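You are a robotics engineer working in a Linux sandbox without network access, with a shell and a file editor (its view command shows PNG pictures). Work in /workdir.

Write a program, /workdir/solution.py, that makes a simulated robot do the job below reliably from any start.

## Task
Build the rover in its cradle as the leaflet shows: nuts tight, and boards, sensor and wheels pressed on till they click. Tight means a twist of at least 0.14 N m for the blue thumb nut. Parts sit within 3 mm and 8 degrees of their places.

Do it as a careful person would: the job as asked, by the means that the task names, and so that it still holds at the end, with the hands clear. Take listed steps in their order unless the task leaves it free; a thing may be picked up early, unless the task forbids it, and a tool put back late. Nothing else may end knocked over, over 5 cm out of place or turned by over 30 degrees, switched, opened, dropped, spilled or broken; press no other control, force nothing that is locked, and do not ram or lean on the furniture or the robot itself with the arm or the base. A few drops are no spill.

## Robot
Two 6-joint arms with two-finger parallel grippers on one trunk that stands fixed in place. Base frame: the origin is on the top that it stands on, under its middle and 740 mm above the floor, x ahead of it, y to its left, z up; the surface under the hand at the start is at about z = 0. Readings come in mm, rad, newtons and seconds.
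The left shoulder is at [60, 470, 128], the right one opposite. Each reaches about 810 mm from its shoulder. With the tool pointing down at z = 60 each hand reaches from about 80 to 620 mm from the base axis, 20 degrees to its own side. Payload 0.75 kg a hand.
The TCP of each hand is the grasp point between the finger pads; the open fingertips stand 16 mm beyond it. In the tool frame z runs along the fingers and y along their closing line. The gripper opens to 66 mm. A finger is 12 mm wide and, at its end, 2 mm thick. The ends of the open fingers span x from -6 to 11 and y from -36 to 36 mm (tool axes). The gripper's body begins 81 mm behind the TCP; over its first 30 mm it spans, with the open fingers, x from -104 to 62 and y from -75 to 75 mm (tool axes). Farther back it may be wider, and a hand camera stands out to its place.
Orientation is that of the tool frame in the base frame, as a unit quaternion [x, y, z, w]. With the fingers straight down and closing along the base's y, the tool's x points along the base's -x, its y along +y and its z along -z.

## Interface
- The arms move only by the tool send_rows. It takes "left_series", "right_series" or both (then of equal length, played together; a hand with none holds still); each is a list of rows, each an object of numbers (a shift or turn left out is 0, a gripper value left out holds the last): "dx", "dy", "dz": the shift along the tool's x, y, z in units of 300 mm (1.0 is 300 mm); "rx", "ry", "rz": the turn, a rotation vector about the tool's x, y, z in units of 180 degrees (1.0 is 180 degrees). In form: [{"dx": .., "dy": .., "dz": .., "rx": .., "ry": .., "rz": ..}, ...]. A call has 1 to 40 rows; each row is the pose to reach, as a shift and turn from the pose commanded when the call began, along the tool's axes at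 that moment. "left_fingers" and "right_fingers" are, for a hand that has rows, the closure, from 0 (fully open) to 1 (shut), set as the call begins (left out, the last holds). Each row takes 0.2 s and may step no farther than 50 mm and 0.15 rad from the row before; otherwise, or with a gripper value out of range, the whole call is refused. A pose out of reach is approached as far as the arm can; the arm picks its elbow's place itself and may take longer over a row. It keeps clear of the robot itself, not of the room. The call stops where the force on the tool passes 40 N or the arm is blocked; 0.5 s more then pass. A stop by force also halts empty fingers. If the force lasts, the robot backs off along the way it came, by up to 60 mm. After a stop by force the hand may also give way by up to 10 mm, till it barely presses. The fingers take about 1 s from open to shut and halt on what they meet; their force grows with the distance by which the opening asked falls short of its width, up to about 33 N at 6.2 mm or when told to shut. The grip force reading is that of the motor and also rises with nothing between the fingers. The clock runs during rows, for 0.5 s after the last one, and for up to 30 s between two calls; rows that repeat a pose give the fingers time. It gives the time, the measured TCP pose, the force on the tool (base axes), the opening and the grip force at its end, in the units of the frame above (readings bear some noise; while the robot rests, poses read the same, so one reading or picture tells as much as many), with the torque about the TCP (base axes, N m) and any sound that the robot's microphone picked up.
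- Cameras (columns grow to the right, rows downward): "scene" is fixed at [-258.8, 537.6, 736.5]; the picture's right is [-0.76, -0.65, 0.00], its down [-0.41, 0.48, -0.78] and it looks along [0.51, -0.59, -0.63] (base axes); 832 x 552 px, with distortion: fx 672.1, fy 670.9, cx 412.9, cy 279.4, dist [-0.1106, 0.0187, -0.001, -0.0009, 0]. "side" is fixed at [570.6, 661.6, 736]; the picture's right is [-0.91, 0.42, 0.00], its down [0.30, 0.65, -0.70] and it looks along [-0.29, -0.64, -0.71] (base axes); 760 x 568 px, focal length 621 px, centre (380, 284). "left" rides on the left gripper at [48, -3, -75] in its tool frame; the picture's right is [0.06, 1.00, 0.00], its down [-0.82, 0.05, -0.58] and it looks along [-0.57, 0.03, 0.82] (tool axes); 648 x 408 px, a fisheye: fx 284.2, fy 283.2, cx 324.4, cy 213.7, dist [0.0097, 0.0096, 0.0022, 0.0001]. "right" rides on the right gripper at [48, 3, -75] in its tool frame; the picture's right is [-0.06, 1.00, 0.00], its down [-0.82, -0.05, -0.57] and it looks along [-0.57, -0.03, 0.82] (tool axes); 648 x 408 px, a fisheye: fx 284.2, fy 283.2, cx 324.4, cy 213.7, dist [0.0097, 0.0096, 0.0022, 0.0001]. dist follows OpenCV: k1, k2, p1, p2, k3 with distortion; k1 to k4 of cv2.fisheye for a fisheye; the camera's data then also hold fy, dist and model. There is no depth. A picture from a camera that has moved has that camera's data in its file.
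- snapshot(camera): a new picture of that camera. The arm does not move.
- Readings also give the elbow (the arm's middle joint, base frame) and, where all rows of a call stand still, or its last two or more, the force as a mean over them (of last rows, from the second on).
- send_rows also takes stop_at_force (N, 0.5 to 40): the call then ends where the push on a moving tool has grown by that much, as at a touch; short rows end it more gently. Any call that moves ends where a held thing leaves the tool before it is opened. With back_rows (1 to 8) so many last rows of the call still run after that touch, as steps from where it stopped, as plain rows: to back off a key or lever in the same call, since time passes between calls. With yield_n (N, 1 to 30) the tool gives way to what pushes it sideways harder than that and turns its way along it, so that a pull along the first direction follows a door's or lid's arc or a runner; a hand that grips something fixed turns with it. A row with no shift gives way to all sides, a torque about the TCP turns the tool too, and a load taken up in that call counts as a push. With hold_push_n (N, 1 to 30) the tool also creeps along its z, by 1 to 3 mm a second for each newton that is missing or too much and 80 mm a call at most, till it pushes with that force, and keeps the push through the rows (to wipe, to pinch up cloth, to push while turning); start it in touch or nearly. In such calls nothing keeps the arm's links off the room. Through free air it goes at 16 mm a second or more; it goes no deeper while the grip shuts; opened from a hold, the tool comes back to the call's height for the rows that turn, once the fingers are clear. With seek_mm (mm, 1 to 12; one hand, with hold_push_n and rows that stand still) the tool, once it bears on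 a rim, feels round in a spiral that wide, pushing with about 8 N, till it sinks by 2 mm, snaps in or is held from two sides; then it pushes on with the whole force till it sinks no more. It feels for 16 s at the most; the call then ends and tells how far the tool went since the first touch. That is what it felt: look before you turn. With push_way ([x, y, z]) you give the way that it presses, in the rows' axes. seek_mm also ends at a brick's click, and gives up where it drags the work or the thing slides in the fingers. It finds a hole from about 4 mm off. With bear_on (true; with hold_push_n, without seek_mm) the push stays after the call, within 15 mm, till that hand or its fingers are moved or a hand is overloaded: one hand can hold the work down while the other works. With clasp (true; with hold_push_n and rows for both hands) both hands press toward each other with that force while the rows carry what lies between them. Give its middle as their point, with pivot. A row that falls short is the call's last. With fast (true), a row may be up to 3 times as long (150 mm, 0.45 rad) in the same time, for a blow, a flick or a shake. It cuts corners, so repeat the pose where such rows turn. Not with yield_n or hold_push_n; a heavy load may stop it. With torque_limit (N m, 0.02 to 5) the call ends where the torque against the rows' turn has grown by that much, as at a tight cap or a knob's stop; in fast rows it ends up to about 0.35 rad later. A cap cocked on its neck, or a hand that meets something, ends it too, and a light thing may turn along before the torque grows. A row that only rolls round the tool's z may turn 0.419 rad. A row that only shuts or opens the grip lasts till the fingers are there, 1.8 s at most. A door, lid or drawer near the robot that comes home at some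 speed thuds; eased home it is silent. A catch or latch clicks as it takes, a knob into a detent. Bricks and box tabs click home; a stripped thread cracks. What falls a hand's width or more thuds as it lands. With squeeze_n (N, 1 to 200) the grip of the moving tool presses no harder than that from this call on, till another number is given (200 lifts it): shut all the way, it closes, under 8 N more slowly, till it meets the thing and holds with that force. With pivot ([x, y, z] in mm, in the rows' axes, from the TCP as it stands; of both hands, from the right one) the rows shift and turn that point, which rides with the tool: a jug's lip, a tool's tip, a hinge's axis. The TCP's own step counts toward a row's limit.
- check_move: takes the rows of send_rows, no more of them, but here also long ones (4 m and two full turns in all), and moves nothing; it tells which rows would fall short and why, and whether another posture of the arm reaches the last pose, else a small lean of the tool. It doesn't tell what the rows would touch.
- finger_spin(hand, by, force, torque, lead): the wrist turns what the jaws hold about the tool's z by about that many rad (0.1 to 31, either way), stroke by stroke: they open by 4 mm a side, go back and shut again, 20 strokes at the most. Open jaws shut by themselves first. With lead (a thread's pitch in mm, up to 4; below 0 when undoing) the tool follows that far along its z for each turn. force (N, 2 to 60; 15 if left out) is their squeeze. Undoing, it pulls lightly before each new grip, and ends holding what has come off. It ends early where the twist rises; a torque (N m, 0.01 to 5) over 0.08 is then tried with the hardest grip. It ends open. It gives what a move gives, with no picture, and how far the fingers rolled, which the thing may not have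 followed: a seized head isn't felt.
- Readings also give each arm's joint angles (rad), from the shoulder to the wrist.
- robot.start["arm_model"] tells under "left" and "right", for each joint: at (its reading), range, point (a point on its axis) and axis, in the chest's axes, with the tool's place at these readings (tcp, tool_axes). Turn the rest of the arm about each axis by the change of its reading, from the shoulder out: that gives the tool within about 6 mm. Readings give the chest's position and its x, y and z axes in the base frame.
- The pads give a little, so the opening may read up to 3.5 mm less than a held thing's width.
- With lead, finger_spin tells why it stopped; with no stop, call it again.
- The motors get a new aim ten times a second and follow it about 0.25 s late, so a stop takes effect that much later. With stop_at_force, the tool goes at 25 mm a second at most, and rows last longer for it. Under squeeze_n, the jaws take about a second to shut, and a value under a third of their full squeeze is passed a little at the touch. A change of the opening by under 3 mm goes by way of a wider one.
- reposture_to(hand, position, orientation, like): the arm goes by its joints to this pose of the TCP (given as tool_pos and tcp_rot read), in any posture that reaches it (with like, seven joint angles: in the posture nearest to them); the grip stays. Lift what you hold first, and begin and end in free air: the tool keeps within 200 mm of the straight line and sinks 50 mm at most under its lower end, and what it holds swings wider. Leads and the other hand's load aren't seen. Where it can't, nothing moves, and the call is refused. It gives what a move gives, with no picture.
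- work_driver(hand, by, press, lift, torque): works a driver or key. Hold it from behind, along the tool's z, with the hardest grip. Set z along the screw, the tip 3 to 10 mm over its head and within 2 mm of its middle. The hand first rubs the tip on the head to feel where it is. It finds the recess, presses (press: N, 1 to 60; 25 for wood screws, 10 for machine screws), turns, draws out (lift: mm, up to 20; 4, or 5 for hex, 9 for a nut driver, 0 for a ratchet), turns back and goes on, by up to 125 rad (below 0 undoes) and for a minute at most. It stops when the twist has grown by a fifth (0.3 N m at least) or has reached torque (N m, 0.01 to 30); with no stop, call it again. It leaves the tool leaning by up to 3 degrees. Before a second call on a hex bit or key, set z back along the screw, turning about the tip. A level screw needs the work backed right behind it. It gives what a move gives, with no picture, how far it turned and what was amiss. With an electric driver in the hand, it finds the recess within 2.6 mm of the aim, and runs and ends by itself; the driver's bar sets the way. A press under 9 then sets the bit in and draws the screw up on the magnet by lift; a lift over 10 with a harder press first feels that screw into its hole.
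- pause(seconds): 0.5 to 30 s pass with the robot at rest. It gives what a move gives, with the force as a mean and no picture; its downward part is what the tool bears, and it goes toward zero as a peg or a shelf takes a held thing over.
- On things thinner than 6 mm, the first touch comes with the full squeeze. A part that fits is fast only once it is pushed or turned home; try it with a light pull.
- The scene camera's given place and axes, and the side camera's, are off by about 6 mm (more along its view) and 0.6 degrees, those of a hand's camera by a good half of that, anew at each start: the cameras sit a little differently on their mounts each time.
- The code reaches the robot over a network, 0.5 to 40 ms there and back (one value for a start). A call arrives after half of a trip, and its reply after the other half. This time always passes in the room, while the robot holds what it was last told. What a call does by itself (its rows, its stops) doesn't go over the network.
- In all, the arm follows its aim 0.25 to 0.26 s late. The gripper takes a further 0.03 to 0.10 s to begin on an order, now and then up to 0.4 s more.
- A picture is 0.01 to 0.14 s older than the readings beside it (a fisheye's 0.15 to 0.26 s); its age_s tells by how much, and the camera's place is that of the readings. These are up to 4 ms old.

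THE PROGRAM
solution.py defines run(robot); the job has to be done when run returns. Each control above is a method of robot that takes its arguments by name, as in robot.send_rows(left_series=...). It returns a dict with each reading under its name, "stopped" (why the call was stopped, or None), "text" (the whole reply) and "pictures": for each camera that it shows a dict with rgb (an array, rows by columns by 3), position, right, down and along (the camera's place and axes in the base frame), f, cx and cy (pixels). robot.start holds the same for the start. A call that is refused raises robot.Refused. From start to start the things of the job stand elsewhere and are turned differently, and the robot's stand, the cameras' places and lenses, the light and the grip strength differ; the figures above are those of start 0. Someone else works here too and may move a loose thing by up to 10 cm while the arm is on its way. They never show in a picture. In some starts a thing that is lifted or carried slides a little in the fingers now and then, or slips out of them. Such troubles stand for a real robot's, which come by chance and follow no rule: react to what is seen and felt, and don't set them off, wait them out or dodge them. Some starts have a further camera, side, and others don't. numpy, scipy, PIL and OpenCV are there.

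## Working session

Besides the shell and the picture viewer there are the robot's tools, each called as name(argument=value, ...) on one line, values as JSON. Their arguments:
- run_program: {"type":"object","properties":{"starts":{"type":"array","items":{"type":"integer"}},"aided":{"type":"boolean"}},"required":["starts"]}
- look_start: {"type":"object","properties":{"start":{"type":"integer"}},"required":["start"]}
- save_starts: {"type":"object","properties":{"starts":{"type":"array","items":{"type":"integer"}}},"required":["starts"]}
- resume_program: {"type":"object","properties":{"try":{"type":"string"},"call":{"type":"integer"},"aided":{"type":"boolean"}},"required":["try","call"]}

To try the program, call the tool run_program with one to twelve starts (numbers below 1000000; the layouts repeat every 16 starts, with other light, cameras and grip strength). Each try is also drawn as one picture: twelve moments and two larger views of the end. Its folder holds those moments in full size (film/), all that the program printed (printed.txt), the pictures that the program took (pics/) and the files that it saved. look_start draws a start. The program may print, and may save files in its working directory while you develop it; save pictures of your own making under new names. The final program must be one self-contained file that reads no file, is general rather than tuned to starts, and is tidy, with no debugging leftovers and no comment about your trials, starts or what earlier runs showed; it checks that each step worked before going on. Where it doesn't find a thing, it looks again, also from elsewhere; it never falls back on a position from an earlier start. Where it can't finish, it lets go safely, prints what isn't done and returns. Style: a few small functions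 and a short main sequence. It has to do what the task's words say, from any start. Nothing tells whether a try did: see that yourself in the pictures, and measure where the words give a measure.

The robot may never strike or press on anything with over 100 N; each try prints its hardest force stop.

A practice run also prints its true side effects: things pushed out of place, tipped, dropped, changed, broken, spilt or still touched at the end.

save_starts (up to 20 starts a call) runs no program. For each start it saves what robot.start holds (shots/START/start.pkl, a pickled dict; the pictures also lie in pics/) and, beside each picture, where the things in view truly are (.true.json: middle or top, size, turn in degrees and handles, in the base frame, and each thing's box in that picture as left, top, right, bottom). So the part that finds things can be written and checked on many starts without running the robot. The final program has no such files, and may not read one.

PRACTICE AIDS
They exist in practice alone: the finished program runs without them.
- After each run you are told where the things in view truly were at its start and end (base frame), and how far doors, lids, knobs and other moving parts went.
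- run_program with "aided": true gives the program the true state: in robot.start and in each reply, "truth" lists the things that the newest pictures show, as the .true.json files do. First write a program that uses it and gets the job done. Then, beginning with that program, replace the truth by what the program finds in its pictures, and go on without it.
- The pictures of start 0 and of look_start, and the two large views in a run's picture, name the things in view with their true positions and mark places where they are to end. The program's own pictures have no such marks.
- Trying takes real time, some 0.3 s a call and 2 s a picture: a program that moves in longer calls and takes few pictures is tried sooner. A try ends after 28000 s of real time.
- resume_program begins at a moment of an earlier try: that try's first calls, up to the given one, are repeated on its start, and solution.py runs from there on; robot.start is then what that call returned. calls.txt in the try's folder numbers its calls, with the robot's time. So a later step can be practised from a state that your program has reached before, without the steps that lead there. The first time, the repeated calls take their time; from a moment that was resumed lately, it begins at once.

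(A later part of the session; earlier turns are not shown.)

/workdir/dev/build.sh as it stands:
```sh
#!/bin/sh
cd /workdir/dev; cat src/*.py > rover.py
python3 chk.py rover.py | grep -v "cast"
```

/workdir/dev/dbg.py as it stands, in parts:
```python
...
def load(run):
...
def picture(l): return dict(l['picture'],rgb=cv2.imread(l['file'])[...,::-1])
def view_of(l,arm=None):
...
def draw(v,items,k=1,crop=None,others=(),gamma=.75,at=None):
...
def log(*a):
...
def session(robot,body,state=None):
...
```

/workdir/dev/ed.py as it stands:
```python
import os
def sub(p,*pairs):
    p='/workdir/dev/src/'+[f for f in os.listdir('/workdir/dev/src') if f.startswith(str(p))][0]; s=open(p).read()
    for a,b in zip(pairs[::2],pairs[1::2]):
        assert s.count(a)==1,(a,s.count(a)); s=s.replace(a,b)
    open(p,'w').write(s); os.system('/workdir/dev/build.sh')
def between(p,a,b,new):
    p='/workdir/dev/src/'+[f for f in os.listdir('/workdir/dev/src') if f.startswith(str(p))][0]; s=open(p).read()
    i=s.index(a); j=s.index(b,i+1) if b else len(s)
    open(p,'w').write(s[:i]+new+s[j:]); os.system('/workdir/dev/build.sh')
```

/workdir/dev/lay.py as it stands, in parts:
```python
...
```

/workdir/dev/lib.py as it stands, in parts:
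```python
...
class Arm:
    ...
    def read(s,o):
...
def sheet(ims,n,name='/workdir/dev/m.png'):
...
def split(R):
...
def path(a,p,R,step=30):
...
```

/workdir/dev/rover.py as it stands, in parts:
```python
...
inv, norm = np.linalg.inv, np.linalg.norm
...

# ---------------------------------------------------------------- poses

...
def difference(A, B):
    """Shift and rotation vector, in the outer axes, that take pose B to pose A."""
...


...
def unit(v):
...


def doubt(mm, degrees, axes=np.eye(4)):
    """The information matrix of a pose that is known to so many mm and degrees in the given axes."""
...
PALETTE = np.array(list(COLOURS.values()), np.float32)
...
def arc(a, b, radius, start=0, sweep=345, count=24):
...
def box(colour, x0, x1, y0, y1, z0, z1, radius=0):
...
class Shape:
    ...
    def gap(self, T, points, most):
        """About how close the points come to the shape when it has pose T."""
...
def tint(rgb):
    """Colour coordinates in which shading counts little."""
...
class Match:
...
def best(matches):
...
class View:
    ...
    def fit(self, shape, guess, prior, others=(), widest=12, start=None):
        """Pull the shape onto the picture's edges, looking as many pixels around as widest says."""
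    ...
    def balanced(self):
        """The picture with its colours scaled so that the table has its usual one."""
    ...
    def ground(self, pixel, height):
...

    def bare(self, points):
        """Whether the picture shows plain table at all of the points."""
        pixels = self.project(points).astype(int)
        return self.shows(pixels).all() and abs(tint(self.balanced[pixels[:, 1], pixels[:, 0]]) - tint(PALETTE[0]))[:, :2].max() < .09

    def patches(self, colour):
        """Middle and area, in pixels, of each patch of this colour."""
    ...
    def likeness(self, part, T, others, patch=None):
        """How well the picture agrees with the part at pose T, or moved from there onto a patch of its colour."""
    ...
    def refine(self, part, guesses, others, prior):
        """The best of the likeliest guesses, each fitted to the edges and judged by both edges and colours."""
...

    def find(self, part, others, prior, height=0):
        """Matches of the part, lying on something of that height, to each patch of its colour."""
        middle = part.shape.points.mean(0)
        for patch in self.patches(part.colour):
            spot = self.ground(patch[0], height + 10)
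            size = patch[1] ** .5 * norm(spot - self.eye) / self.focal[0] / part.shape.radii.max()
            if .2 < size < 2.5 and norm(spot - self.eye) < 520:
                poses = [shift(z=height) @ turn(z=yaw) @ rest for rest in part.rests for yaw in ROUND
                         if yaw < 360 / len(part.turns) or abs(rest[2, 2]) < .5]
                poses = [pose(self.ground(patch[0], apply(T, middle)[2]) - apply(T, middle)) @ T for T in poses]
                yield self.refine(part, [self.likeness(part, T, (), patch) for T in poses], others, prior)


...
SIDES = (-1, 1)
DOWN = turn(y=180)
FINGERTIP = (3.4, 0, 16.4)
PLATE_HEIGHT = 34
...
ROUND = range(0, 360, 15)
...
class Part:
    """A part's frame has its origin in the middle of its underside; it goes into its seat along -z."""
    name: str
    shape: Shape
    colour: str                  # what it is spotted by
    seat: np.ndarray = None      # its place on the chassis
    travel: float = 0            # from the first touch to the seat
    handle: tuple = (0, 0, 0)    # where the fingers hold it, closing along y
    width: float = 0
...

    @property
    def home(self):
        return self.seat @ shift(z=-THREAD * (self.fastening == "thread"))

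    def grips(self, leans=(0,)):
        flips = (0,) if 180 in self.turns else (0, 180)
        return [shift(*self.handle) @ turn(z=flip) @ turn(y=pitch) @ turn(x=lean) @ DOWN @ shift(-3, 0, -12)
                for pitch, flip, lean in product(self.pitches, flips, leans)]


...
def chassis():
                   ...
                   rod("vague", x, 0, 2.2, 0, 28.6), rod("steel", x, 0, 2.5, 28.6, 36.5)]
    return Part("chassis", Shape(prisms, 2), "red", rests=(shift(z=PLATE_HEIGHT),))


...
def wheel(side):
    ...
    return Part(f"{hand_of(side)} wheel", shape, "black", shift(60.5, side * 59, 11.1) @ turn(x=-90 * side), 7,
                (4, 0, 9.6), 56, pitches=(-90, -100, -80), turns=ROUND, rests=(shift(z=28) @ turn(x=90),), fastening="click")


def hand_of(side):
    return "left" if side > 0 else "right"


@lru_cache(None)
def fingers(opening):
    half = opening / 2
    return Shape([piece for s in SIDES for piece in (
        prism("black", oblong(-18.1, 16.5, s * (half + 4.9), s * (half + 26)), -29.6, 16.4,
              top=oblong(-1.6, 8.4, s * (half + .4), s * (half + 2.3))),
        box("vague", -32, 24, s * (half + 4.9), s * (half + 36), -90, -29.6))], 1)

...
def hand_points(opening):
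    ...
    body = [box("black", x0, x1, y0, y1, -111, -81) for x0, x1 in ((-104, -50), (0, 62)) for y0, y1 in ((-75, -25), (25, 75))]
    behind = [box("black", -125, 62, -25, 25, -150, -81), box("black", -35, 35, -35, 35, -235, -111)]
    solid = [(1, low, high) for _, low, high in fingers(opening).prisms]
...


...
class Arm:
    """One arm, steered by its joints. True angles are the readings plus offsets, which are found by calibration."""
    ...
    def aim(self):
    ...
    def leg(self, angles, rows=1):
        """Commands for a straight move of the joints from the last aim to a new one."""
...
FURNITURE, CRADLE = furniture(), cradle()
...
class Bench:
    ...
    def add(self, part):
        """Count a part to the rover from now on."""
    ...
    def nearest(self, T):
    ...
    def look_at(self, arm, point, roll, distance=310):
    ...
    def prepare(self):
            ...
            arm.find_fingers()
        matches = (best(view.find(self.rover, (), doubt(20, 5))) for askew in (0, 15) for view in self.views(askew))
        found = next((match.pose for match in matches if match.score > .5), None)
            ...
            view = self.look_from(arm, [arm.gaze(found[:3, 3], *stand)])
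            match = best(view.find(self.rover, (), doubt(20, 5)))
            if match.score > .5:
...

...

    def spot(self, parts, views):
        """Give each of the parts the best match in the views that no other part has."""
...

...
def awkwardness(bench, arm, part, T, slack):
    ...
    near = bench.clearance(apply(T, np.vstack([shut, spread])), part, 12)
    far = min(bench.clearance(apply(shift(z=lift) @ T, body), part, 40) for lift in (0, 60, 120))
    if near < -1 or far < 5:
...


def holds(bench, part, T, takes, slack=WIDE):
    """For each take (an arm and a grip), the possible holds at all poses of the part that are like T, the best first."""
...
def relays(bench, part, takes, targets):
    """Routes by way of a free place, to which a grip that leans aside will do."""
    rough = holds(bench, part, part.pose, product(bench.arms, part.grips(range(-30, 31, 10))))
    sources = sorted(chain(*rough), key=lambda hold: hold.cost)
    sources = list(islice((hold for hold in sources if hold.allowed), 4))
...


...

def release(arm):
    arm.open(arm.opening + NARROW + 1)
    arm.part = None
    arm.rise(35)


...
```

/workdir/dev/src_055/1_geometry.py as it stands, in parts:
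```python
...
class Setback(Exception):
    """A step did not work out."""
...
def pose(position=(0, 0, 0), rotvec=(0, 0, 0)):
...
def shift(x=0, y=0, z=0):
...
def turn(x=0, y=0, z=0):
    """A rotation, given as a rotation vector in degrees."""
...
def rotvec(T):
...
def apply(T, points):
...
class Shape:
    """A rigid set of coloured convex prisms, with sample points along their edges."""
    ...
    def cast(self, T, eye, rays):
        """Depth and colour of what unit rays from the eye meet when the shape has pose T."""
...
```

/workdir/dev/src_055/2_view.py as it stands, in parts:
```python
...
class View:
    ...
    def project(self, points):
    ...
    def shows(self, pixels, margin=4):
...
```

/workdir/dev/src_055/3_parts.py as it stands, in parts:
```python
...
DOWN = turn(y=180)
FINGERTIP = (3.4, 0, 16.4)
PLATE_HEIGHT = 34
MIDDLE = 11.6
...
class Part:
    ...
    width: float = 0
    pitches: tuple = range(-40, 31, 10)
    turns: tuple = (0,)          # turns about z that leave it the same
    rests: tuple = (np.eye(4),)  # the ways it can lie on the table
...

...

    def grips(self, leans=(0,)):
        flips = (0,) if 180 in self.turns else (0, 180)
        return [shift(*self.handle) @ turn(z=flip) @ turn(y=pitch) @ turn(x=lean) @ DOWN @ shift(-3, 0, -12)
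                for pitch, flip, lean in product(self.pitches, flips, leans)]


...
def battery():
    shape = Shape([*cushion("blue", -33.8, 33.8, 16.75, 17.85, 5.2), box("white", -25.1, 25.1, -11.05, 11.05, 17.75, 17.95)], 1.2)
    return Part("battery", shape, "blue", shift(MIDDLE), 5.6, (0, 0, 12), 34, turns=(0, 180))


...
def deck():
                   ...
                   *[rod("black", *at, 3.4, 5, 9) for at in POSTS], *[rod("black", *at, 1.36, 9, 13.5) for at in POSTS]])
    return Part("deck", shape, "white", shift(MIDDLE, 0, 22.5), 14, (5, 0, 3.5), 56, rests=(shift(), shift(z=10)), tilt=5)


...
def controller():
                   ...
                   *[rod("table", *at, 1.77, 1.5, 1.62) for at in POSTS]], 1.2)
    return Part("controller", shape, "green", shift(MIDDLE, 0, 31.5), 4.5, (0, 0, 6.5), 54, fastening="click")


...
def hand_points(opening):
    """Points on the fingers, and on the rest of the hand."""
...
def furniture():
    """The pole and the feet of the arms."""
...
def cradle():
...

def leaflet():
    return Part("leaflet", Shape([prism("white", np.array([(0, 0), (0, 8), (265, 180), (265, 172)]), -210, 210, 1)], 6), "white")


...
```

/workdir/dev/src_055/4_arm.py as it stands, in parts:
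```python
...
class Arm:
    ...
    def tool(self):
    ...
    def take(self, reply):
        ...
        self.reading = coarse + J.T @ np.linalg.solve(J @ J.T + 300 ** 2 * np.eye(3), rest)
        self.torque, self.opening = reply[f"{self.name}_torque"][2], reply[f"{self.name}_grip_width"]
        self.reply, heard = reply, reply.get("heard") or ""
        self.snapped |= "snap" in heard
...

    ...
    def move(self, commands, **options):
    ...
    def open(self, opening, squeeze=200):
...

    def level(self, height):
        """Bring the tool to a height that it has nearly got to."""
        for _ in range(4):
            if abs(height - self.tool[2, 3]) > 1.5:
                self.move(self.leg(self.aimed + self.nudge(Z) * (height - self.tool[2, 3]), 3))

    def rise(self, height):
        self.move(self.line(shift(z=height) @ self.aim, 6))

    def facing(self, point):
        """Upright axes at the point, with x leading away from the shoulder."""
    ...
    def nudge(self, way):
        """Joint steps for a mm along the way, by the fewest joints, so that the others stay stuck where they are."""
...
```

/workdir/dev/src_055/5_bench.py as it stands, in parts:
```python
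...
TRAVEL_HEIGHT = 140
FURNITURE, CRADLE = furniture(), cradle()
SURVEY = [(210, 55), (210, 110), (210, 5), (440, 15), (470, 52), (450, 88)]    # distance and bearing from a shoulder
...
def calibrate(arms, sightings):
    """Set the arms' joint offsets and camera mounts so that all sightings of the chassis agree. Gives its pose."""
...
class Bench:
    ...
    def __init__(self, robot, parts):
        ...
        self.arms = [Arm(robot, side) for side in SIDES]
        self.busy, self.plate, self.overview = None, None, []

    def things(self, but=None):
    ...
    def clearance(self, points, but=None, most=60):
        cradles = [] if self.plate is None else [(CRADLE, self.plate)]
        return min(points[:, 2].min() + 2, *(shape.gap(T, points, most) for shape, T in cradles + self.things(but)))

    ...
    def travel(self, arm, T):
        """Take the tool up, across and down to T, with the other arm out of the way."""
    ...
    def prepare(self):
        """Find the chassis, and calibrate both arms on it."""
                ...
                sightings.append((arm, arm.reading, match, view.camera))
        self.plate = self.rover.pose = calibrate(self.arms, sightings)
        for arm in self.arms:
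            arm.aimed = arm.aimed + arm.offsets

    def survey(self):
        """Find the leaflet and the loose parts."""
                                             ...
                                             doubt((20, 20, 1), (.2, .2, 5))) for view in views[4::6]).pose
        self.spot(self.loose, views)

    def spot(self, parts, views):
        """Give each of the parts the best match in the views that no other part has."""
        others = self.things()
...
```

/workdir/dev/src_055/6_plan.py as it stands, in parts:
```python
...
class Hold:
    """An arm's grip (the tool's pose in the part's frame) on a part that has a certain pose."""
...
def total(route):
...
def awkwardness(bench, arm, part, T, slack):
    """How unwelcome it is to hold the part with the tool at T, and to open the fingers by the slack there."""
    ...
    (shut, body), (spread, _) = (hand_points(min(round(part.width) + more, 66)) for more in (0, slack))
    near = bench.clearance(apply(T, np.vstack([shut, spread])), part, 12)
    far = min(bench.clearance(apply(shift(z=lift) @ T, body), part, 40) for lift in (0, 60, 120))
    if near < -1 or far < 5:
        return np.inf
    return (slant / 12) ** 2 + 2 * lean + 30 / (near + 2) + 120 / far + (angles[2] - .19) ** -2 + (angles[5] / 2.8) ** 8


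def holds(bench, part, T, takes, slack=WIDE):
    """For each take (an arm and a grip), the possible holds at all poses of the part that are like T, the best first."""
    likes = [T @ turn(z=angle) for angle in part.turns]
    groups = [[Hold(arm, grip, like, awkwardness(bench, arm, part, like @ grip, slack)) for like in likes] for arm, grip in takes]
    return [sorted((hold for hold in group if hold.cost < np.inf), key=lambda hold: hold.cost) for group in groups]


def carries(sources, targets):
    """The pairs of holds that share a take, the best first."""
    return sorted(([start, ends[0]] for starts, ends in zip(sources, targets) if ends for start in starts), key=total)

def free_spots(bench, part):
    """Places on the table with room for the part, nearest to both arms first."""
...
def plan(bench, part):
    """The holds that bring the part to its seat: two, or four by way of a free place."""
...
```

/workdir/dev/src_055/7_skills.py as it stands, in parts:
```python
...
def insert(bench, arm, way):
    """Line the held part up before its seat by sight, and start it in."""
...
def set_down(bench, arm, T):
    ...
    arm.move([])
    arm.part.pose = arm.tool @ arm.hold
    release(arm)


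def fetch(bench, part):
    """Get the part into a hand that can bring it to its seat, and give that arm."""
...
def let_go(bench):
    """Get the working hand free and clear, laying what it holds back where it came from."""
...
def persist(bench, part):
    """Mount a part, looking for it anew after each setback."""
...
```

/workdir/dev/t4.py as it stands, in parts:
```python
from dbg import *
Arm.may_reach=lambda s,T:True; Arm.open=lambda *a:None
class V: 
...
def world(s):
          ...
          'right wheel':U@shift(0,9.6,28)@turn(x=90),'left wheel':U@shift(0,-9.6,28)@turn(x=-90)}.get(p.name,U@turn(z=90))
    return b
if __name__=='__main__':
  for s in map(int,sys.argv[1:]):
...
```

```bash
cd /workdir/dev && python3 - <<'EOF' 2>&1 | tail -3
from ed import *
sub(3,'''    pitches: tuple = range(-40, 31, 10)
''','''    slides: tuple = (0,)         # how far along x from the handle they may hold it too
    pitches: tuple = range(-40, 31, 10)
''','''        return [shift(*self.handle) @ turn(z=flip) @ turn(y=pitch) @ turn(x=lean) @ DOWN @ shift(-3, 0, -12)
                for pitch, flip, lean in product(self.pitches, flips, leans)]
''','''        return [shift(slide) @ pose(self.handle) @ turn(z=flip) @ turn(y=pitch) @ turn(x=lean) @ DOWN @ pose(-PINCH)
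                for slide, pitch, flip, lean in product(self.slides, self.pitches, flips, leans)]
''','FINGERTIP = (3.4, 0, 16.4)\n','PINCH, FINGERTIP = np.array([3, 0, 12]), np.array([3.4, 0, 16.4])    # in the tool frame\n',
'(0, 0, 12), 34, turns','(0, 0, 12), 34, (0, -18, 18), turns',
'(5, 0, 3.5), 56, rests','(5, 0, 3.5), 56, (0, -20, -40, 13),\n                rests',
'(0, 0, 6.5), 54, fastening','(0, 0, 6.5), 54, (0, -15, 15), fastening',
'''def leaflet():''','''def stand():
    return Shape([box("wood", -27, 27, -21, 21, 0, 10)], 50)


def leaflet():''')
between(4,'    def level(','    def rise','''    def level(self, height):
        """Bring the tool to a height that it has nearly got to."""
        for _ in range(4):
            excess = self.tool[2, 3] - height
            if self.push > 8 and excess > 4:
                raise Setback("the fingers came down on something")
            if excess < -1.5 or excess > 1.5 and self.push < 8:
                self.move(self.leg(self.aimed - self.nudge(Z) * excess, 3))

''')
sub(4,'''        self.torque, self.opening = reply[f"{self.name}_torque"][2], reply[f"{self.name}_grip_width"]
''','''        self.push, self.torque = reply[f"{self.name}_force"][2], reply[f"{self.name}_torque"][2]
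        self.opening = reply[f"{self.name}_grip_width"]
''')
sub(5,'FURNITURE, CRADLE = furniture(), cradle()','FURNITURE = furniture()',
'''        self.busy, self.plate, self.overview = None, None, []
''','''        self.busy = self.plate = None
        self.overview, self.fixtures, self.snags = [], [], []
''','''        cradles = [] if self.plate is None else [(CRADLE, self.plate)]
''','','in cradles + self.things(but)','in self.fixtures + self.things(but)',
'''calibrate(self.arms, sightings)
''','''calibrate(self.arms, sightings)
        self.fixtures.append((cradle(), self.plate))
''','''        self.spot(self.loose, views)
''','''        self.spot(self.loose, views)
        self.fixtures += [(stand(), pose(apply(part.pose, part.shape.middles[1]) * (1, 1, 0)))
                          for part in self.loose if "wheel" in part.name and part.pose is not None]
''')
sub(6,'''    near = bench.clearance(apply(T, np.vstack([shut, spread])), part, 12)
''','''    points = apply(T, np.vstack([shut, spread]))
    near = bench.clearance(points, part, 12)
''','''    return (slant / 12) ** 2 + 2 * lean + 30 / (near + 2) + 120 / far + (angles[2] - .19) ** -2 + (angles[5] / 2.8) ** 8
''','''    crowding = 30 / (near + 2) + 120 / far + sum(15 * (norm(points - snag, axis=1).min() < 6) for snag in bench.snags)
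    return crowding + (slant / 12) ** 2 + 2 * lean + (angles[2] - .19) ** -2 + (angles[5] / 2.8) ** 8
''','''    likes = [T @ turn(z=angle) for angle in part.turns]
    groups = [[Hold(arm, grip, like, awkwardness(bench, arm, part, like @ grip, slack)) for like in likes] for arm, grip in takes]
    return''','''    likes = [T @ turn(z=angle) for angle in part.turns]
    afloat = shift(z=max(-apply(T, part.shape.points)[:, 2].min(), 0))

    def cost(arm, grip, like):
        return awkwardness(bench, arm, part, afloat @ like @ grip, slack) + norm(apply(grip, PINCH) - part.handle) / 3

    groups = [[Hold(arm, grip, like, cost(arm, grip, like)) for like in likes] for arm, grip in takes]
    return''')
sub(7,'''            arm.part.pose = arm.tool @ arm.hold
        if arm.part and''','''            arm.part.pose = arm.tool @ arm.hold
        else:
            bench.snags += [apply(arm.tool, FINGERTIP + (0, side * arm.opening / 2, 0)) for side in SIDES]
        if arm.part and''')
s=open('t4.py').read().replace("    return b\n","    b.fixtures=[(cradle(),b.plate)]+[(stand(),b.plate@shift(51,k*195,-34)) for k in SIDES]\n    return b\n").replace("Arm.may_reach=lambda s,T:True;","""def may(s,T):
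    P=apply(T,np.vstack(hand_points(50))); P=P[P[:,2]<110]
    return norm(P[:,:2]-s.shoulder[:2],axis=1).min()>112
Arm.may_reach=may;""")
open('t4.py','w').write(s)
EOF
./build.sh; cat > t6.py <<'EOF'
from t4 import *
import multiprocessing as mp
def one(s):
    rng=np.random.default_rng(s); b=world(s%16); out=[]
    for p in list(b.loose):
        P=p.pose
        for k in range(20 if P is not None else 0):
            a=rng.uniform(0,6.28); p.pose=pose(rng.uniform(40,100)*np.array([np.cos(a),np.sin(a),0]))@P
            if p.name=='deck': p.pose[2,3]=0
            pts=apply(p.pose,p.shape.points)
            if min(sh.gap(T,pts,10) for sh,T in b.fixtures+b.things(p))>3 and p.pose[0,3]>-90:
                t=time.time()
                try: r=plan(b,p); c=round(total(r)); n=len(r)
                except Setback: c=999; n=0
                out.append((s%16,p.name,p.pose[:2,3].round().tolist(),round(rotvec(p.pose)[2]*57.3),round(min(norm(a.shoulder[:2]-p.pose[:2,3]) for a in b.arms)),c,n,round(time.time()-t),p.pose)); break
        b.add(p)
    return out
if __name__=='__main__':
    R=sum(mp.Pool(2).map(one,range(int(sys.argv[1]))),[]); pickle.dump(R,open('mc.pkl','wb'))
    print(len(R),'relays',sum(r[6]==4 for r in R),'none',sum(r[6]==0 for r in R),'max t',max(r[7] for r in R))
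    for r in R:
        if r[6]==0: print(r[:8])
EOF
time python3 t6.py 32
```

```text
416 relays 7 none 3 max t 39
(4, 'controller', [-30.0, -92.0], 169, 388, 999, 0, 4)
(1, 'rear nut', [615.0, -88.0], -87, 674, 999, 0, 6)
(10, 'controller', [-27.0, -357.0], 67, 142, 999, 0, 2)
real	6m26.123s
user	11m57.501s
sys	0m0.227s
```

```bash
cd /workdir; for s in 48 54; do sed -n '/^[0-9/]* deck/,/SAVE done/p' runs/055_start$s/log.txt | grep -v -E " pick | miss " | sed -E "s/.*(\('ver deck[^)]*\)).*/\1/" | cut -c1-120; done; cd dev;  python3 -c "
from dbg import *
ims=[]
for r,c in (('48',321),('48',348),('54',272)):
    L=load('055_start'+r); i=[k for k,l in enumerate(L) if c<l['call']][0]; ims.append(picture(L[i])['rgb'])
sheet(ims,3)"
```

```text
311/105 deck left 31.66 32.44 0 [493.2 294.1 2.0] [-15.7 0.0 179.3]
318/107 closed [1.2 -0.6 0.5 -0.2 -0.4 -0.2] 55.10 25.90
319/107 SAVE t=565
  ! 321 send_rows {'stopped': 'stopped in row 6 (left hand): the held thing left the tool; the commanded pose is now the
The deck: the left arm was stopped.
('ver deck', 345, -61, 79, 5)
321/107 SETBACK
329/109 around 0.95 [344.1 -60.1 87.6] [343.4 -60.2 72.8] [343.4 -60.2 72.8]
332/109 deck right 6.13 9.63 0 [343.4 -60.2 72.8] [0.0 -0.0 0.0]
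338/111 closed [-1.2 1.3 0.6 -0.1 0.3 0.1] 55.10 25.50
339/111 SAVE t=616
  ! 348 send_rows {'stopped': 'stopped in row 5 (right hand): the held thing left the tool; the commanded pose is now th
The deck: the right arm was stopped.
('ver deck', 350, -60, 63, 0)
348/115 SETBACK
355/117 around 0.88 [347.8 -58.5 85.9] [348.0 -59.8 58.1] [348.0 -59.8 58.1]
358/117 deck right 9.42 9.36 0 [348.0 -59.8 58.1] [0.0 -0.0 0.0]
364/119 closed [1.1 0.5 0.6 -0.1 -0.1 -0.2] 55.10 26.10
365/119 SAVE t=662
370/121 dipped
377/124 pressed
382/126 placed [0.1 0.0 0.1 0.2 0.1 -0.1] 0.86 0.70
382/126 SAVE done t=685
264/102 deck left 6.84 10.07 0 [317.5 378.2 10.2] [0.0 -0.0 180.0]
270/104 closed [0.5 -0.1 -1.3 -0.1 -0.4 -0.2] 55.00 33.10
271/104 SAVE t=526
  ! 272 send_rows {'stopped': 'stopped in row 27 (left hand): the held thing left the tool; the commanded pose is now th
The deck: the left arm was stopped.
('ver deck', 301, 40, 63, 0)
272/104 SETBACK
279/106 around 0.94 [301.6 38.6 91.3] [302.0 40.5 59.1] [302.0 40.5 59.1]
282/106 deck left 9.32 10.00 0 [302.0 40.5 59.1] [0.0 -0.0 0.0]
288/108 closed [1.1 -1.4 -0.3 -0.2 0.1 -0.3] 55.00 32.80
289/108 SAVE t=564
298/112 dipped
301/113 shaken
306/115 pressed
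311/117 placed [-0.1 -0.1 0.3 -0.4 0.3 0.0] 0.84 0.67
311/117 SAVE done t=599
```

View /workdir/dev/m.png

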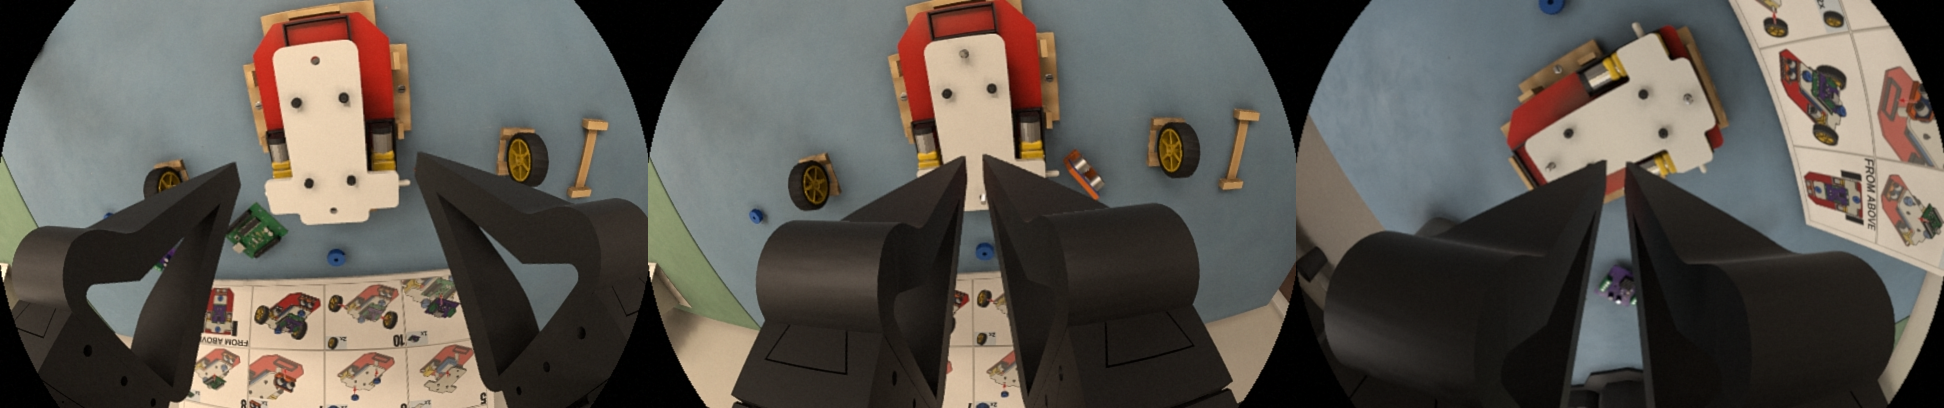

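```bash
cd /workdir/dev; python3 - <<'EOF'
from dbg import *
L=load('055_start49'); ims=[]
for c,s in (((390,185,28),1),((390,-205,28),-1)):
  for face in (-1,1):
    p=np.array(c)+[0,s*face*9.6,0]; cand=[]
    for i,l in enumerate(L):
        if l['call']>880: break
        d=l['camera'][:3,3]-p; q=d[1]*s*face/norm(d)**2
        if q>0: cand.append((q,i))
    for q,i in sorted(cand)[::-1]:
        v=view_of(L[i]); px=v.project(p)
        if v.shows(px,25) and not np.isfinite(v.cast([],px[None])[0][0]):
            ims.append(draw(v,[],4,(90,90),at=px)); break
for r,i,p in (('3',70,(342,150,22)),('4',75,(402,98,28))):
    v=view_of(load('054_start'+r)[i]); ims.append(draw(v,[],4,(90,90),at=v.project(np.array(p,float))))
sheet(ims,3)
EOF
```

```text
(no output)
```

View /workdir/dev/m.png

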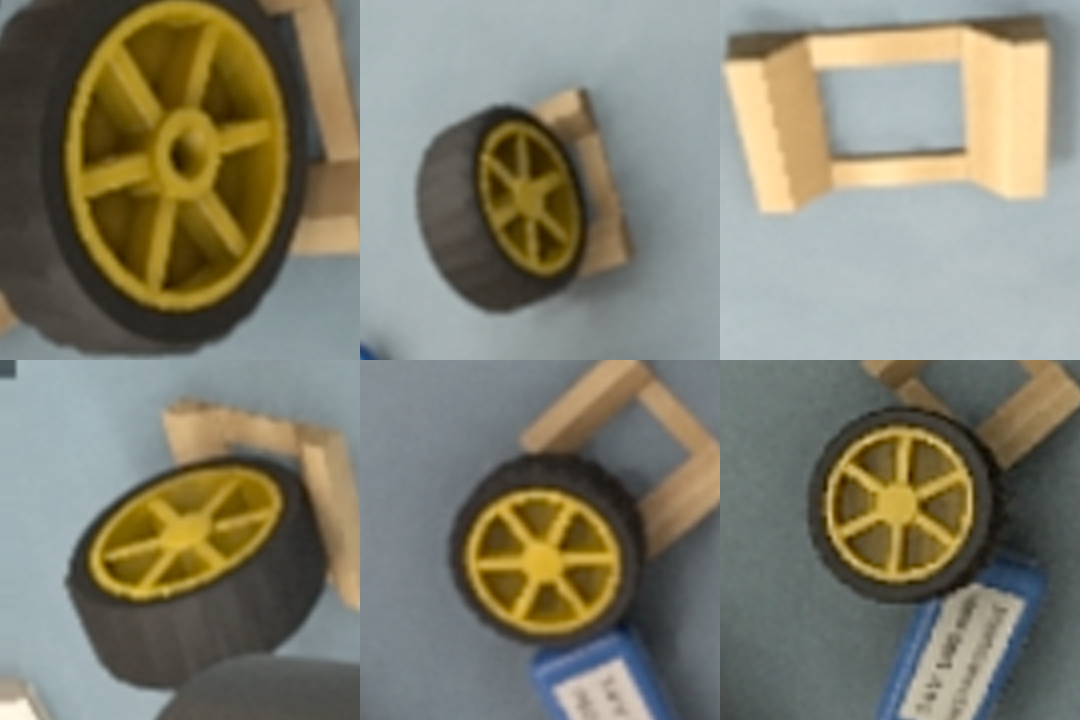

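```bash
cd /workdir/dev && python3 - <<'EOF' 2>&1 | tail -3
from ed import *
between(2,'    def find(self','# ------' if False else None,'''    def find(self, part, others, rests=None):
        """Matches of the part, lying in one of the ways given, to each patch of its colour."""
        prior = doubt((8, 8, 1 + part.tilt), (part.tilt, part.tilt, 10))
        for patch, rest in product(self.patches(part.colour), rests or part.rests):
            middle = apply(rest, part.shape.points.mean(0))
            spot = self.ground(patch[0], middle[2])
            size = patch[1] ** .5 * norm(spot - self.eye) / self.focal[0] / part.shape.radii.max()
            if .2 < size < 2.5 and norm(spot - self.eye) < 520:
                yaws = range(0, 360 // len(part.turns) if abs(rest[2, 2]) > .5 else 360, 15)
                poses = [pose(spot) @ turn(z=yaw) @ pose(-middle) @ rest for yaw in yaws]
                yield self.refine(part, [self.likeness(part, T, (), patch) for T in poses], others, prior)


''')
sub(2,'''    def bare(self, points):
        """Whether the picture shows plain table at all of the points."""
        pixels = self.project(points).astype(int)
        return self.shows(pixels).all() and abs(tint(self.balanced[pixels[:, 1], pixels[:, 0]]) - tint(PALETTE[0]))[:, :2].max() < .09
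''','''    def colours(self, points):
        return cv2.remap(self.balanced, np.float32([self.project(points)]), None, cv2.INTER_LINEAR)[0]

    def bare(self, points):
        """Whether the picture shows plain table at all of the points."""
        return abs(tint(self.colours(points)) - tint(PALETTE[0]))[:, :2].max() < .09
''')
sub(3,'''"red", rests=(shift(z=PLATE_HEIGHT),))''','''"red", rests=(shift(z=PLATE_HEIGHT),), tilt=12)''',
'''    def grips(self, leans=(0,)):
        flips = (0,) if 180 in self.turns else (0, 180)
''','''    @property
    def falls(self):
        """The ways it can lie when it has toppled."""
        tipped = [self.rests[0] @ turn(y=90 * side) for side in SIDES]
        return tuple(shift(z=-apply(T, self.shape.points)[:, 2].min()) @ T for T in tipped)

    def grips(self, leans=(0,), pitches=None):
        flips = (0,) if 180 in self.turns else (0, 180)
''','product(self.slides, self.pitches, flips, leans)','product(self.slides, pitches or self.pitches, flips, leans)',
'''pitches=(-90, -100, -80), turns=ROUND, rests=(shift(z=28) @ turn(x=90),), fastening="click")
''','''pitches=(-90, -100, -80), turns=ROUND,
                rests=(shift(z=28) @ turn(x=-90 * side) @ turn(z=90),), fastening="click")


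def bore_side(T, view, seat):
    """A wheel's pose, turned over if need be: by the dark bore if a face shows squarely, else as it is in its seat."""
    both = [T, T @ shift(z=19.2) @ turn(y=180)]
    squareness = T[:3, 2] @ unit(T[:3, 3] - view.eye)
    if abs(T[2, 2]) < .6:
        return max(both, key=lambda U: U[:3, 2] @ seat[:3, 2])
    facing, averted = both if squareness > 0 else both[::-1]
    middle, hub = (view.colours(apply(facing, np.c_[arc(0, 0, radius), np.zeros(24)])).mean() for radius in (1, 4))
    return facing if middle < .8 * hub else averted
''','box("black", -125, 62, -25, 25, -150, -81)','box("black", -104, 62, -25, 25, -111, -81), box("black", -125, 62, -25, 25, -150, -111),\n             ',
'-111),\n             , box','-111),\n              box')
sub(5,'(best(view.find(self.rover, (), doubt(20, 5))) for askew','(best(view.find(self.rover, ())) for askew',
'match = best(view.find(self.rover, (), doubt(20, 5)))','match = best(view.find(self.rover, ()))')
between(5,'    def spot(self',None,'''    def vacant(self, part, T):
        """Whether no other thing is known to be where the part would be."""
        return all(shape.gap(U, apply(T, part.shape.middles[:1]), 2) >= 2 for shape, U in self.things(part)[1:])

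    def spot(self, parts, views, rests=None):
        """Give each of the parts the best match in the views that no other part has."""
        others = self.things()
        matches = [(match, part, view) for part in parts for view in views for match in view.find(part, others, rests)]
        for match, part, view in sorted(matches, key=lambda found: -found[0].score):
            if part.pose is None and match.score > .4 and self.vacant(part, match.pose):
                if len(parts) == 1 or apply(inv(self.plate), match.pose[:3, 3])[1] * part.seat[1, 3] >= 0:
                    self.note(part, match.pose, view)

    def note(self, part, T, view):
        part.pose = bore_side(T, view, self.plate @ part.seat) if "wheel" in part.name else T

    def compare(self, part, guess, views):
        """The pose near the guess on which two views agree."""
        others, prior = self.things(part), doubt(6, 7)
        first = views[0].fit(part.shape, guess, prior, others, 16)
        second = views[1].fit(part.shape, first.pose, inv(inv(first.information + prior) + inv(doubt(1.5, .7))), others)
        return Match(second.pose, min(first.score, second.score))

    def look_around(self, part, last):
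        """Seek a part from close by, around and beneath where it was: upright on the table, toppled, or on the rover."""
        part.pose = None
        below = [shift(z=-drop) @ last for drop in range(0, int(last[2, 3]) + 1, 6)]
        below = [last, *takewhile(lambda T: self.clearance(apply(T, part.shape.points)) > -4, below)]
        views = [self.look_at(self.nearest(last), below[-1][:3, 3], roll, 220) for roll in (-60, 60)]
        rests = [*part.falls, *(shift(z=height) @ part.rests[0] for height in (35, 65))]
        odd = [match.pose for view in views for match in view.find(part, self.things(), rests)
               if match.score > .3 and self.vacant(part, match.pose)]
        match = best(self.compare(part, guess, views) for guess in below[-5:] + odd)
        self.spot([part], views)
        if match.score > .55 and (part.pose is None or match.score > self.compare(part, part.pose, views).score + .1):
            self.note(part, match.pose, views[1])
        log("around", match.score, last[:3, 3], match.pose[:3, 3], part.pose is not None and difference(part.pose, np.eye(4)))

    def search(self, part):
        """Find a part anew: around where it was, anywhere on the table, or at its seat."""
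        if part.pose is not None:
            self.look_around(part, part.pose)
        for askew in (0, 15, -15):
            if part.pose is None:
                self.spot([part], list(self.views(askew)), part.rests + part.falls)
                self.look_around(part, self.rover.pose @ part.seat @ shift(z=part.travel) if part.pose is None else part.pose)
        if part.pose is None:
            raise Setback("it is nowhere to be seen")


''')
sub(6,'''    rough = holds(bench, part, part.pose, product(bench.arms, part.grips(range(-30, 31, 10))))
''','''    grips = part.grips(range(-30, 31, 10))
    if abs(part.pose[2, 2] - part.rests[0][2, 2]) > .5:
        grips = part.grips(pitches=[np.median(part.pitches) + more for more in (-45, -35, 45, 55)])
    rough = holds(bench, part, part.pose, product(bench.arms, grips))
''','''to which a grip that leans aside will do."""''','''to which a grip that leans aside will do. A slanting one rights a toppled part."""''',
'''    points = apply(T, np.vstack([shut, spread]))
''','''    points, back = apply(T, np.vstack([shut, spread, spread[::3] - 45 * Z])), T @ shift(z=-60)
''','''apply(shift(z=lift) @ T, body), part, 40) for lift in (0, 60, 120))''','''apply(U, body), part, 40) for U in (T, back, shift(z=60) @ T, shift(z=60) @ back))''')
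sub(6,'np.median(part.pitches) + more for more in (-45, -35, 45, 55)','part.pitches[0] + more for more in (-50, -40, 40, 50)')
sub(3,'pitches: tuple = range(-40, 31, 10)','pitches: tuple = (0, -10, 10, -20, 20, -30, 30, -40)')
sub(7,'''        else:
            release(arm)
''','''        else:
            release(arm)
        arm.open(66)
''')
EOF
./build.sh; grep -n -A4 "behind =" rover.py; python3 - <<'EOF'
from t4 import *
b=world(1); rng=np.random.default_rng(0)
for p in list(b.loose):
    P=p.pose
    if p.name in('front sleeve','front nut','sensor','left wheel','left motor'):
      for f in p.falls:
        p.pose=shift(*P[:2,3]-([60,0] if 'wheel' in p.name else 0))@turn(z=rng.uniform(0,360))@f; t=time.time()
        try: r=plan(b,p); print(p.name,[(h.arm.name[0],round(h.cost)) for h in r],r[1].pose[:3,3],round(time.time()-t))
        except Setback: print(p.name,'NONE',p.pose[:3,3])
    b.add(p)
EOF
```

```text
ARGS 933 ('find', True)
UNUSED bore_side
UNUSED falls
518:    behind = [box("black", -104, 62, -25, 25, -111, -81), box("black", -125, 62, -25, 25, -150, -111),
519-              box("black", -35, 35, -35, 35, -235, -111)]
520-    solid = [(1, low, high) for _, low, high in fingers(opening).prisms]
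521-    return Shape(solid, 3).points, Shape(body + behind, 12).points
522-
left motor [('l', 20), ('l', 25), ('l', 5), ('l', 11)] [100. 140.   0.] 7
left motor [('l', 17), ('l', 25), ('l', 5), ('l', 11)] [100. 140.   0.] 9
front sleeve NONE [196.   -79.     6.58]
front sleeve NONE [196.   -79.     6.58]
front nut NONE [416.   89.   10.8]
front nut NONE [416.   89.   10.8]
sensor NONE [459.  165.    9.2]
sensor NONE [459. 165.   9.]
left wheel NONE [330.  175.4   0.1]
left wheel [('l', 24), ('l', 24), ('l', 5), ('l', 10)] [340. 340.  28.] 1
```

```bash
cd /workdir/dev && python3 - <<'EOF'
from t4 import *
b=world(1)
for p in b.loose:
    if p.name in('front sleeve','front nut','sensor','left wheel'):
      for f in (*p.falls,p.rests[0]):
        out=[]
        for g,pitch in zip(p.grips(pitches=[p.pitches[0]+m for m in (-50,-40,40,50)])[::1 if 180 in p.turns else 2],(-50,-40,40,50)):
          for t in (0,180)[:len(p.turns)]:
            T=f@turn(z=t)@g; sl=np.degrees(np.arccos(-T[2,2]))
            if sl<56: a,c=hand_points(30); out.append((pitch,round(sl),apply(T,a)[:,2].min().round(1).item(),apply(T,c)[:,2].min().round(1).item()))
        print(p.name,out)
EOF
```

```text
front sleeve [(-50, 40, 0.3, 9.0), (-40, 50, 0.2, -15.6), (40, 50, -0.4, 21.2), (50, 40, -0.3, 39.9)]
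front sleeve [(-50, 40, 0.3, 9.0), (-40, 50, 0.2, -15.6), (40, 50, -0.4, 21.2), (50, 40, -0.3, 39.9)]
front sleeve [(-50, 50, 7.0, 28.6), (-50, 50, 7.0, 28.6), (-40, 40, 7.2, 47.3), (-40, 40, 7.2, 47.3), (40, 40, 7.7, 16.5), (40, 40, 7.7, 16.5), (50, 50, 7.6, -8.2), (50, 50, 7.6, -8.2)]
front nut [(-50, 40, 6.0, 14.8), (-40, 50, 6.0, -9.9), (40, 50, 2.3, 23.9), (50, 40, 2.5, 42.6)]
front nut [(-50, 40, 6.0, 14.8), (-40, 50, 6.0, -9.9), (40, 50, 2.3, 23.9), (50, 40, 2.5, 42.6)]
front nut [(-50, 50, 0.5, 22.1), (-50, 50, 0.5, 22.1), (-40, 40, 0.7, 40.8), (-40, 40, 0.7, 40.8), (40, 40, 1.2, 10.0), (40, 40, 1.2, 10.0), (50, 50, 1.1, -14.7), (50, 50, 1.1, -14.7)]
sensor [(40, 50, 4.7, 26.3), (50, 40, 4.9, 45.0)]
sensor [(-50, 40, 0.2, 9.0), (-40, 50, 0.1, -15.7)]
sensor [(-50, 50, 13.0, 34.6), (-40, 40, 13.2, 53.3), (40, 40, 13.7, 22.5), (50, 50, 13.6, -2.2)]
left wheel [(40, 50, 2.7, 24.3), (40, 50, 2.7, 24.3), (50, 40, 2.9, 43.0), (50, 40, 2.9, 43.0)]
left wheel [(-50, 40, 3.4, 12.2), (-50, 40, 3.4, 12.2), (-40, 50, 3.3, -12.5), (-40, 50, 3.3, -12.5)]
left wheel [(-50, 50, 17.0, 38.6), (-40, 40, 17.2, 57.3), (40, 40, 17.7, 26.5), (50, 50, 17.6, 1.8)]
```

```bash
cd /workdir/dev && python3 - <<'EOF'
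from ed import *
sub(6,'[part.pitches[0] + more for more in (-50, -40, 40, 50)]','(part.pitches[0] - 50, part.pitches[0] + 40)')
from t4 import *
b=world(1); rng=np.random.default_rng(0)
for p in list(b.loose):
    P=p.pose
    if p.name in('front sleeve','front nut','sensor','left wheel','left motor'):
      for f in p.falls*2:
        p.pose=shift(*P[:2,3]-([60,0] if 'wheel' in p.name else 0))@turn(z=rng.uniform(0,360))@f; t=time.time()
        try: r=plan(b,p); print(p.name,[(h.arm.name[0],round(h.cost)) for h in r],r[1].pose[:3,3],round(time.time()-t))
        except Setback: print(p.name,'NONE',p.pose[:3,3])
    b.add(p)
EOF
cat >> dbg.py <<'EOF'
def seed(): return int(os.getcwd().split('start')[-1])
def truth_of(b,key): return [(*map(int,t['centre']),t['tilt']) for t in b.robot.truth if key in t['name']]
def subset(robot,names,before=None):
    """run with only some parts mounted; before(bench,part) may inject a fault"""
    def body(b):
        b.prepare(); b.survey(); log('SAVE')
        for p in list(b.loose):
            if p.name in names:
                try:
                    if before: before(b,p)
                except Setback as e: print('inject failed',e); let_go(b)
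                try: persist(b,p); log('SAVE','done')
                except Setback as e: print('Gave up',e); let_go(b)
    session(robot,body)
def drop_at(b,p,xy,z=140):
    if p.pose is None: b.search(p)
    arm=fetch(b,p); T=arm.aim.copy(); T[:3,3]=[*xy,z]; b.travel(arm,T); arm.open(66); arm.open(0)
    let_go(b); b.search(p); log('DROPPED',p.name,np.array(xy,float),str([(t['name'][-6:],*map(int,t['centre']),t['tilt']) for t in b.robot.truth if norm(np.array(t['centre'][:2])-xy)<130]))
EOF
cat > /workdir/solution.py <<'EOF'
import sys; sys.path.insert(0,'/workdir/dev')
from dbg import *
def before(b,p):
    rng=np.random.default_rng(seed())
    if p.name=='deck': drop_at(b,p,b.loose[-1].pose[:2,3]+rng.normal(0,20,2))
    if p.name=='front sleeve':
        if p.pose is None: b.search(p)
        drop_at(b,p,np.array(free_spots(b,p)[3]))
def run(robot): subset(robot,('left motor','front sleeve','rear sleeve','deck','left wheel'),before)
EOF
```

```text
left motor [('l', 20), ('l', 25), ('l', 5), ('l', 11)] [100. 140.   0.] 5
left motor [('l', 17), ('l', 25), ('l', 5), ('l', 11)] [100. 140.   0.] 5
left motor NONE [177.18  80.19  32.5 ]
left motor [('l', 44), ('l', 20), ('l', 5), ('l', 11)] [140. 180.   0.] 3
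front sleeve [('l', 32), ('l', 20), ('l', 5), ('l', 9)] [180. 260.   0.] 34
front sleeve [('r', 41), ('r', 20), ('r', 5), ('r', 9)] [ 300. -340.    0.] 26
front sleeve NONE [196.   -79.     6.58]
front sleeve [('r', 31), ('r', 20), ('r', 5), ('r', 9)] [ 300. -340.    0.] 31
front nut NONE [416.   89.   10.8]
front nut NONE [416.   89.   10.8]
front nut NONE [416.   89.   10.8]
front nut NONE [416.   89.   10.8]
sensor NONE [459.  165.    9.2]
sensor NONE [459. 165.   9.]
sensor [('l', 30), ('l', 18), ('l', 5), ('l', 9)] [220. 260.   0.] 5
sensor NONE [459. 165.   9.]
left wheel [('l', 27), ('l', 18), ('l', 5), ('l', 10)] [340. 340.  28.] 3
left wheel [('l', 24), ('l', 24), ('l', 5), ('l', 10)] [340. 340.  28.] 1
left wheel [('l', 27), ('l', 18), ('l', 5), ('l', 10)] [340. 340.  28.] 3
left wheel [('l', 24), ('l', 24), ('l', 5), ('l', 10)] [340. 340.  28.] 1
```

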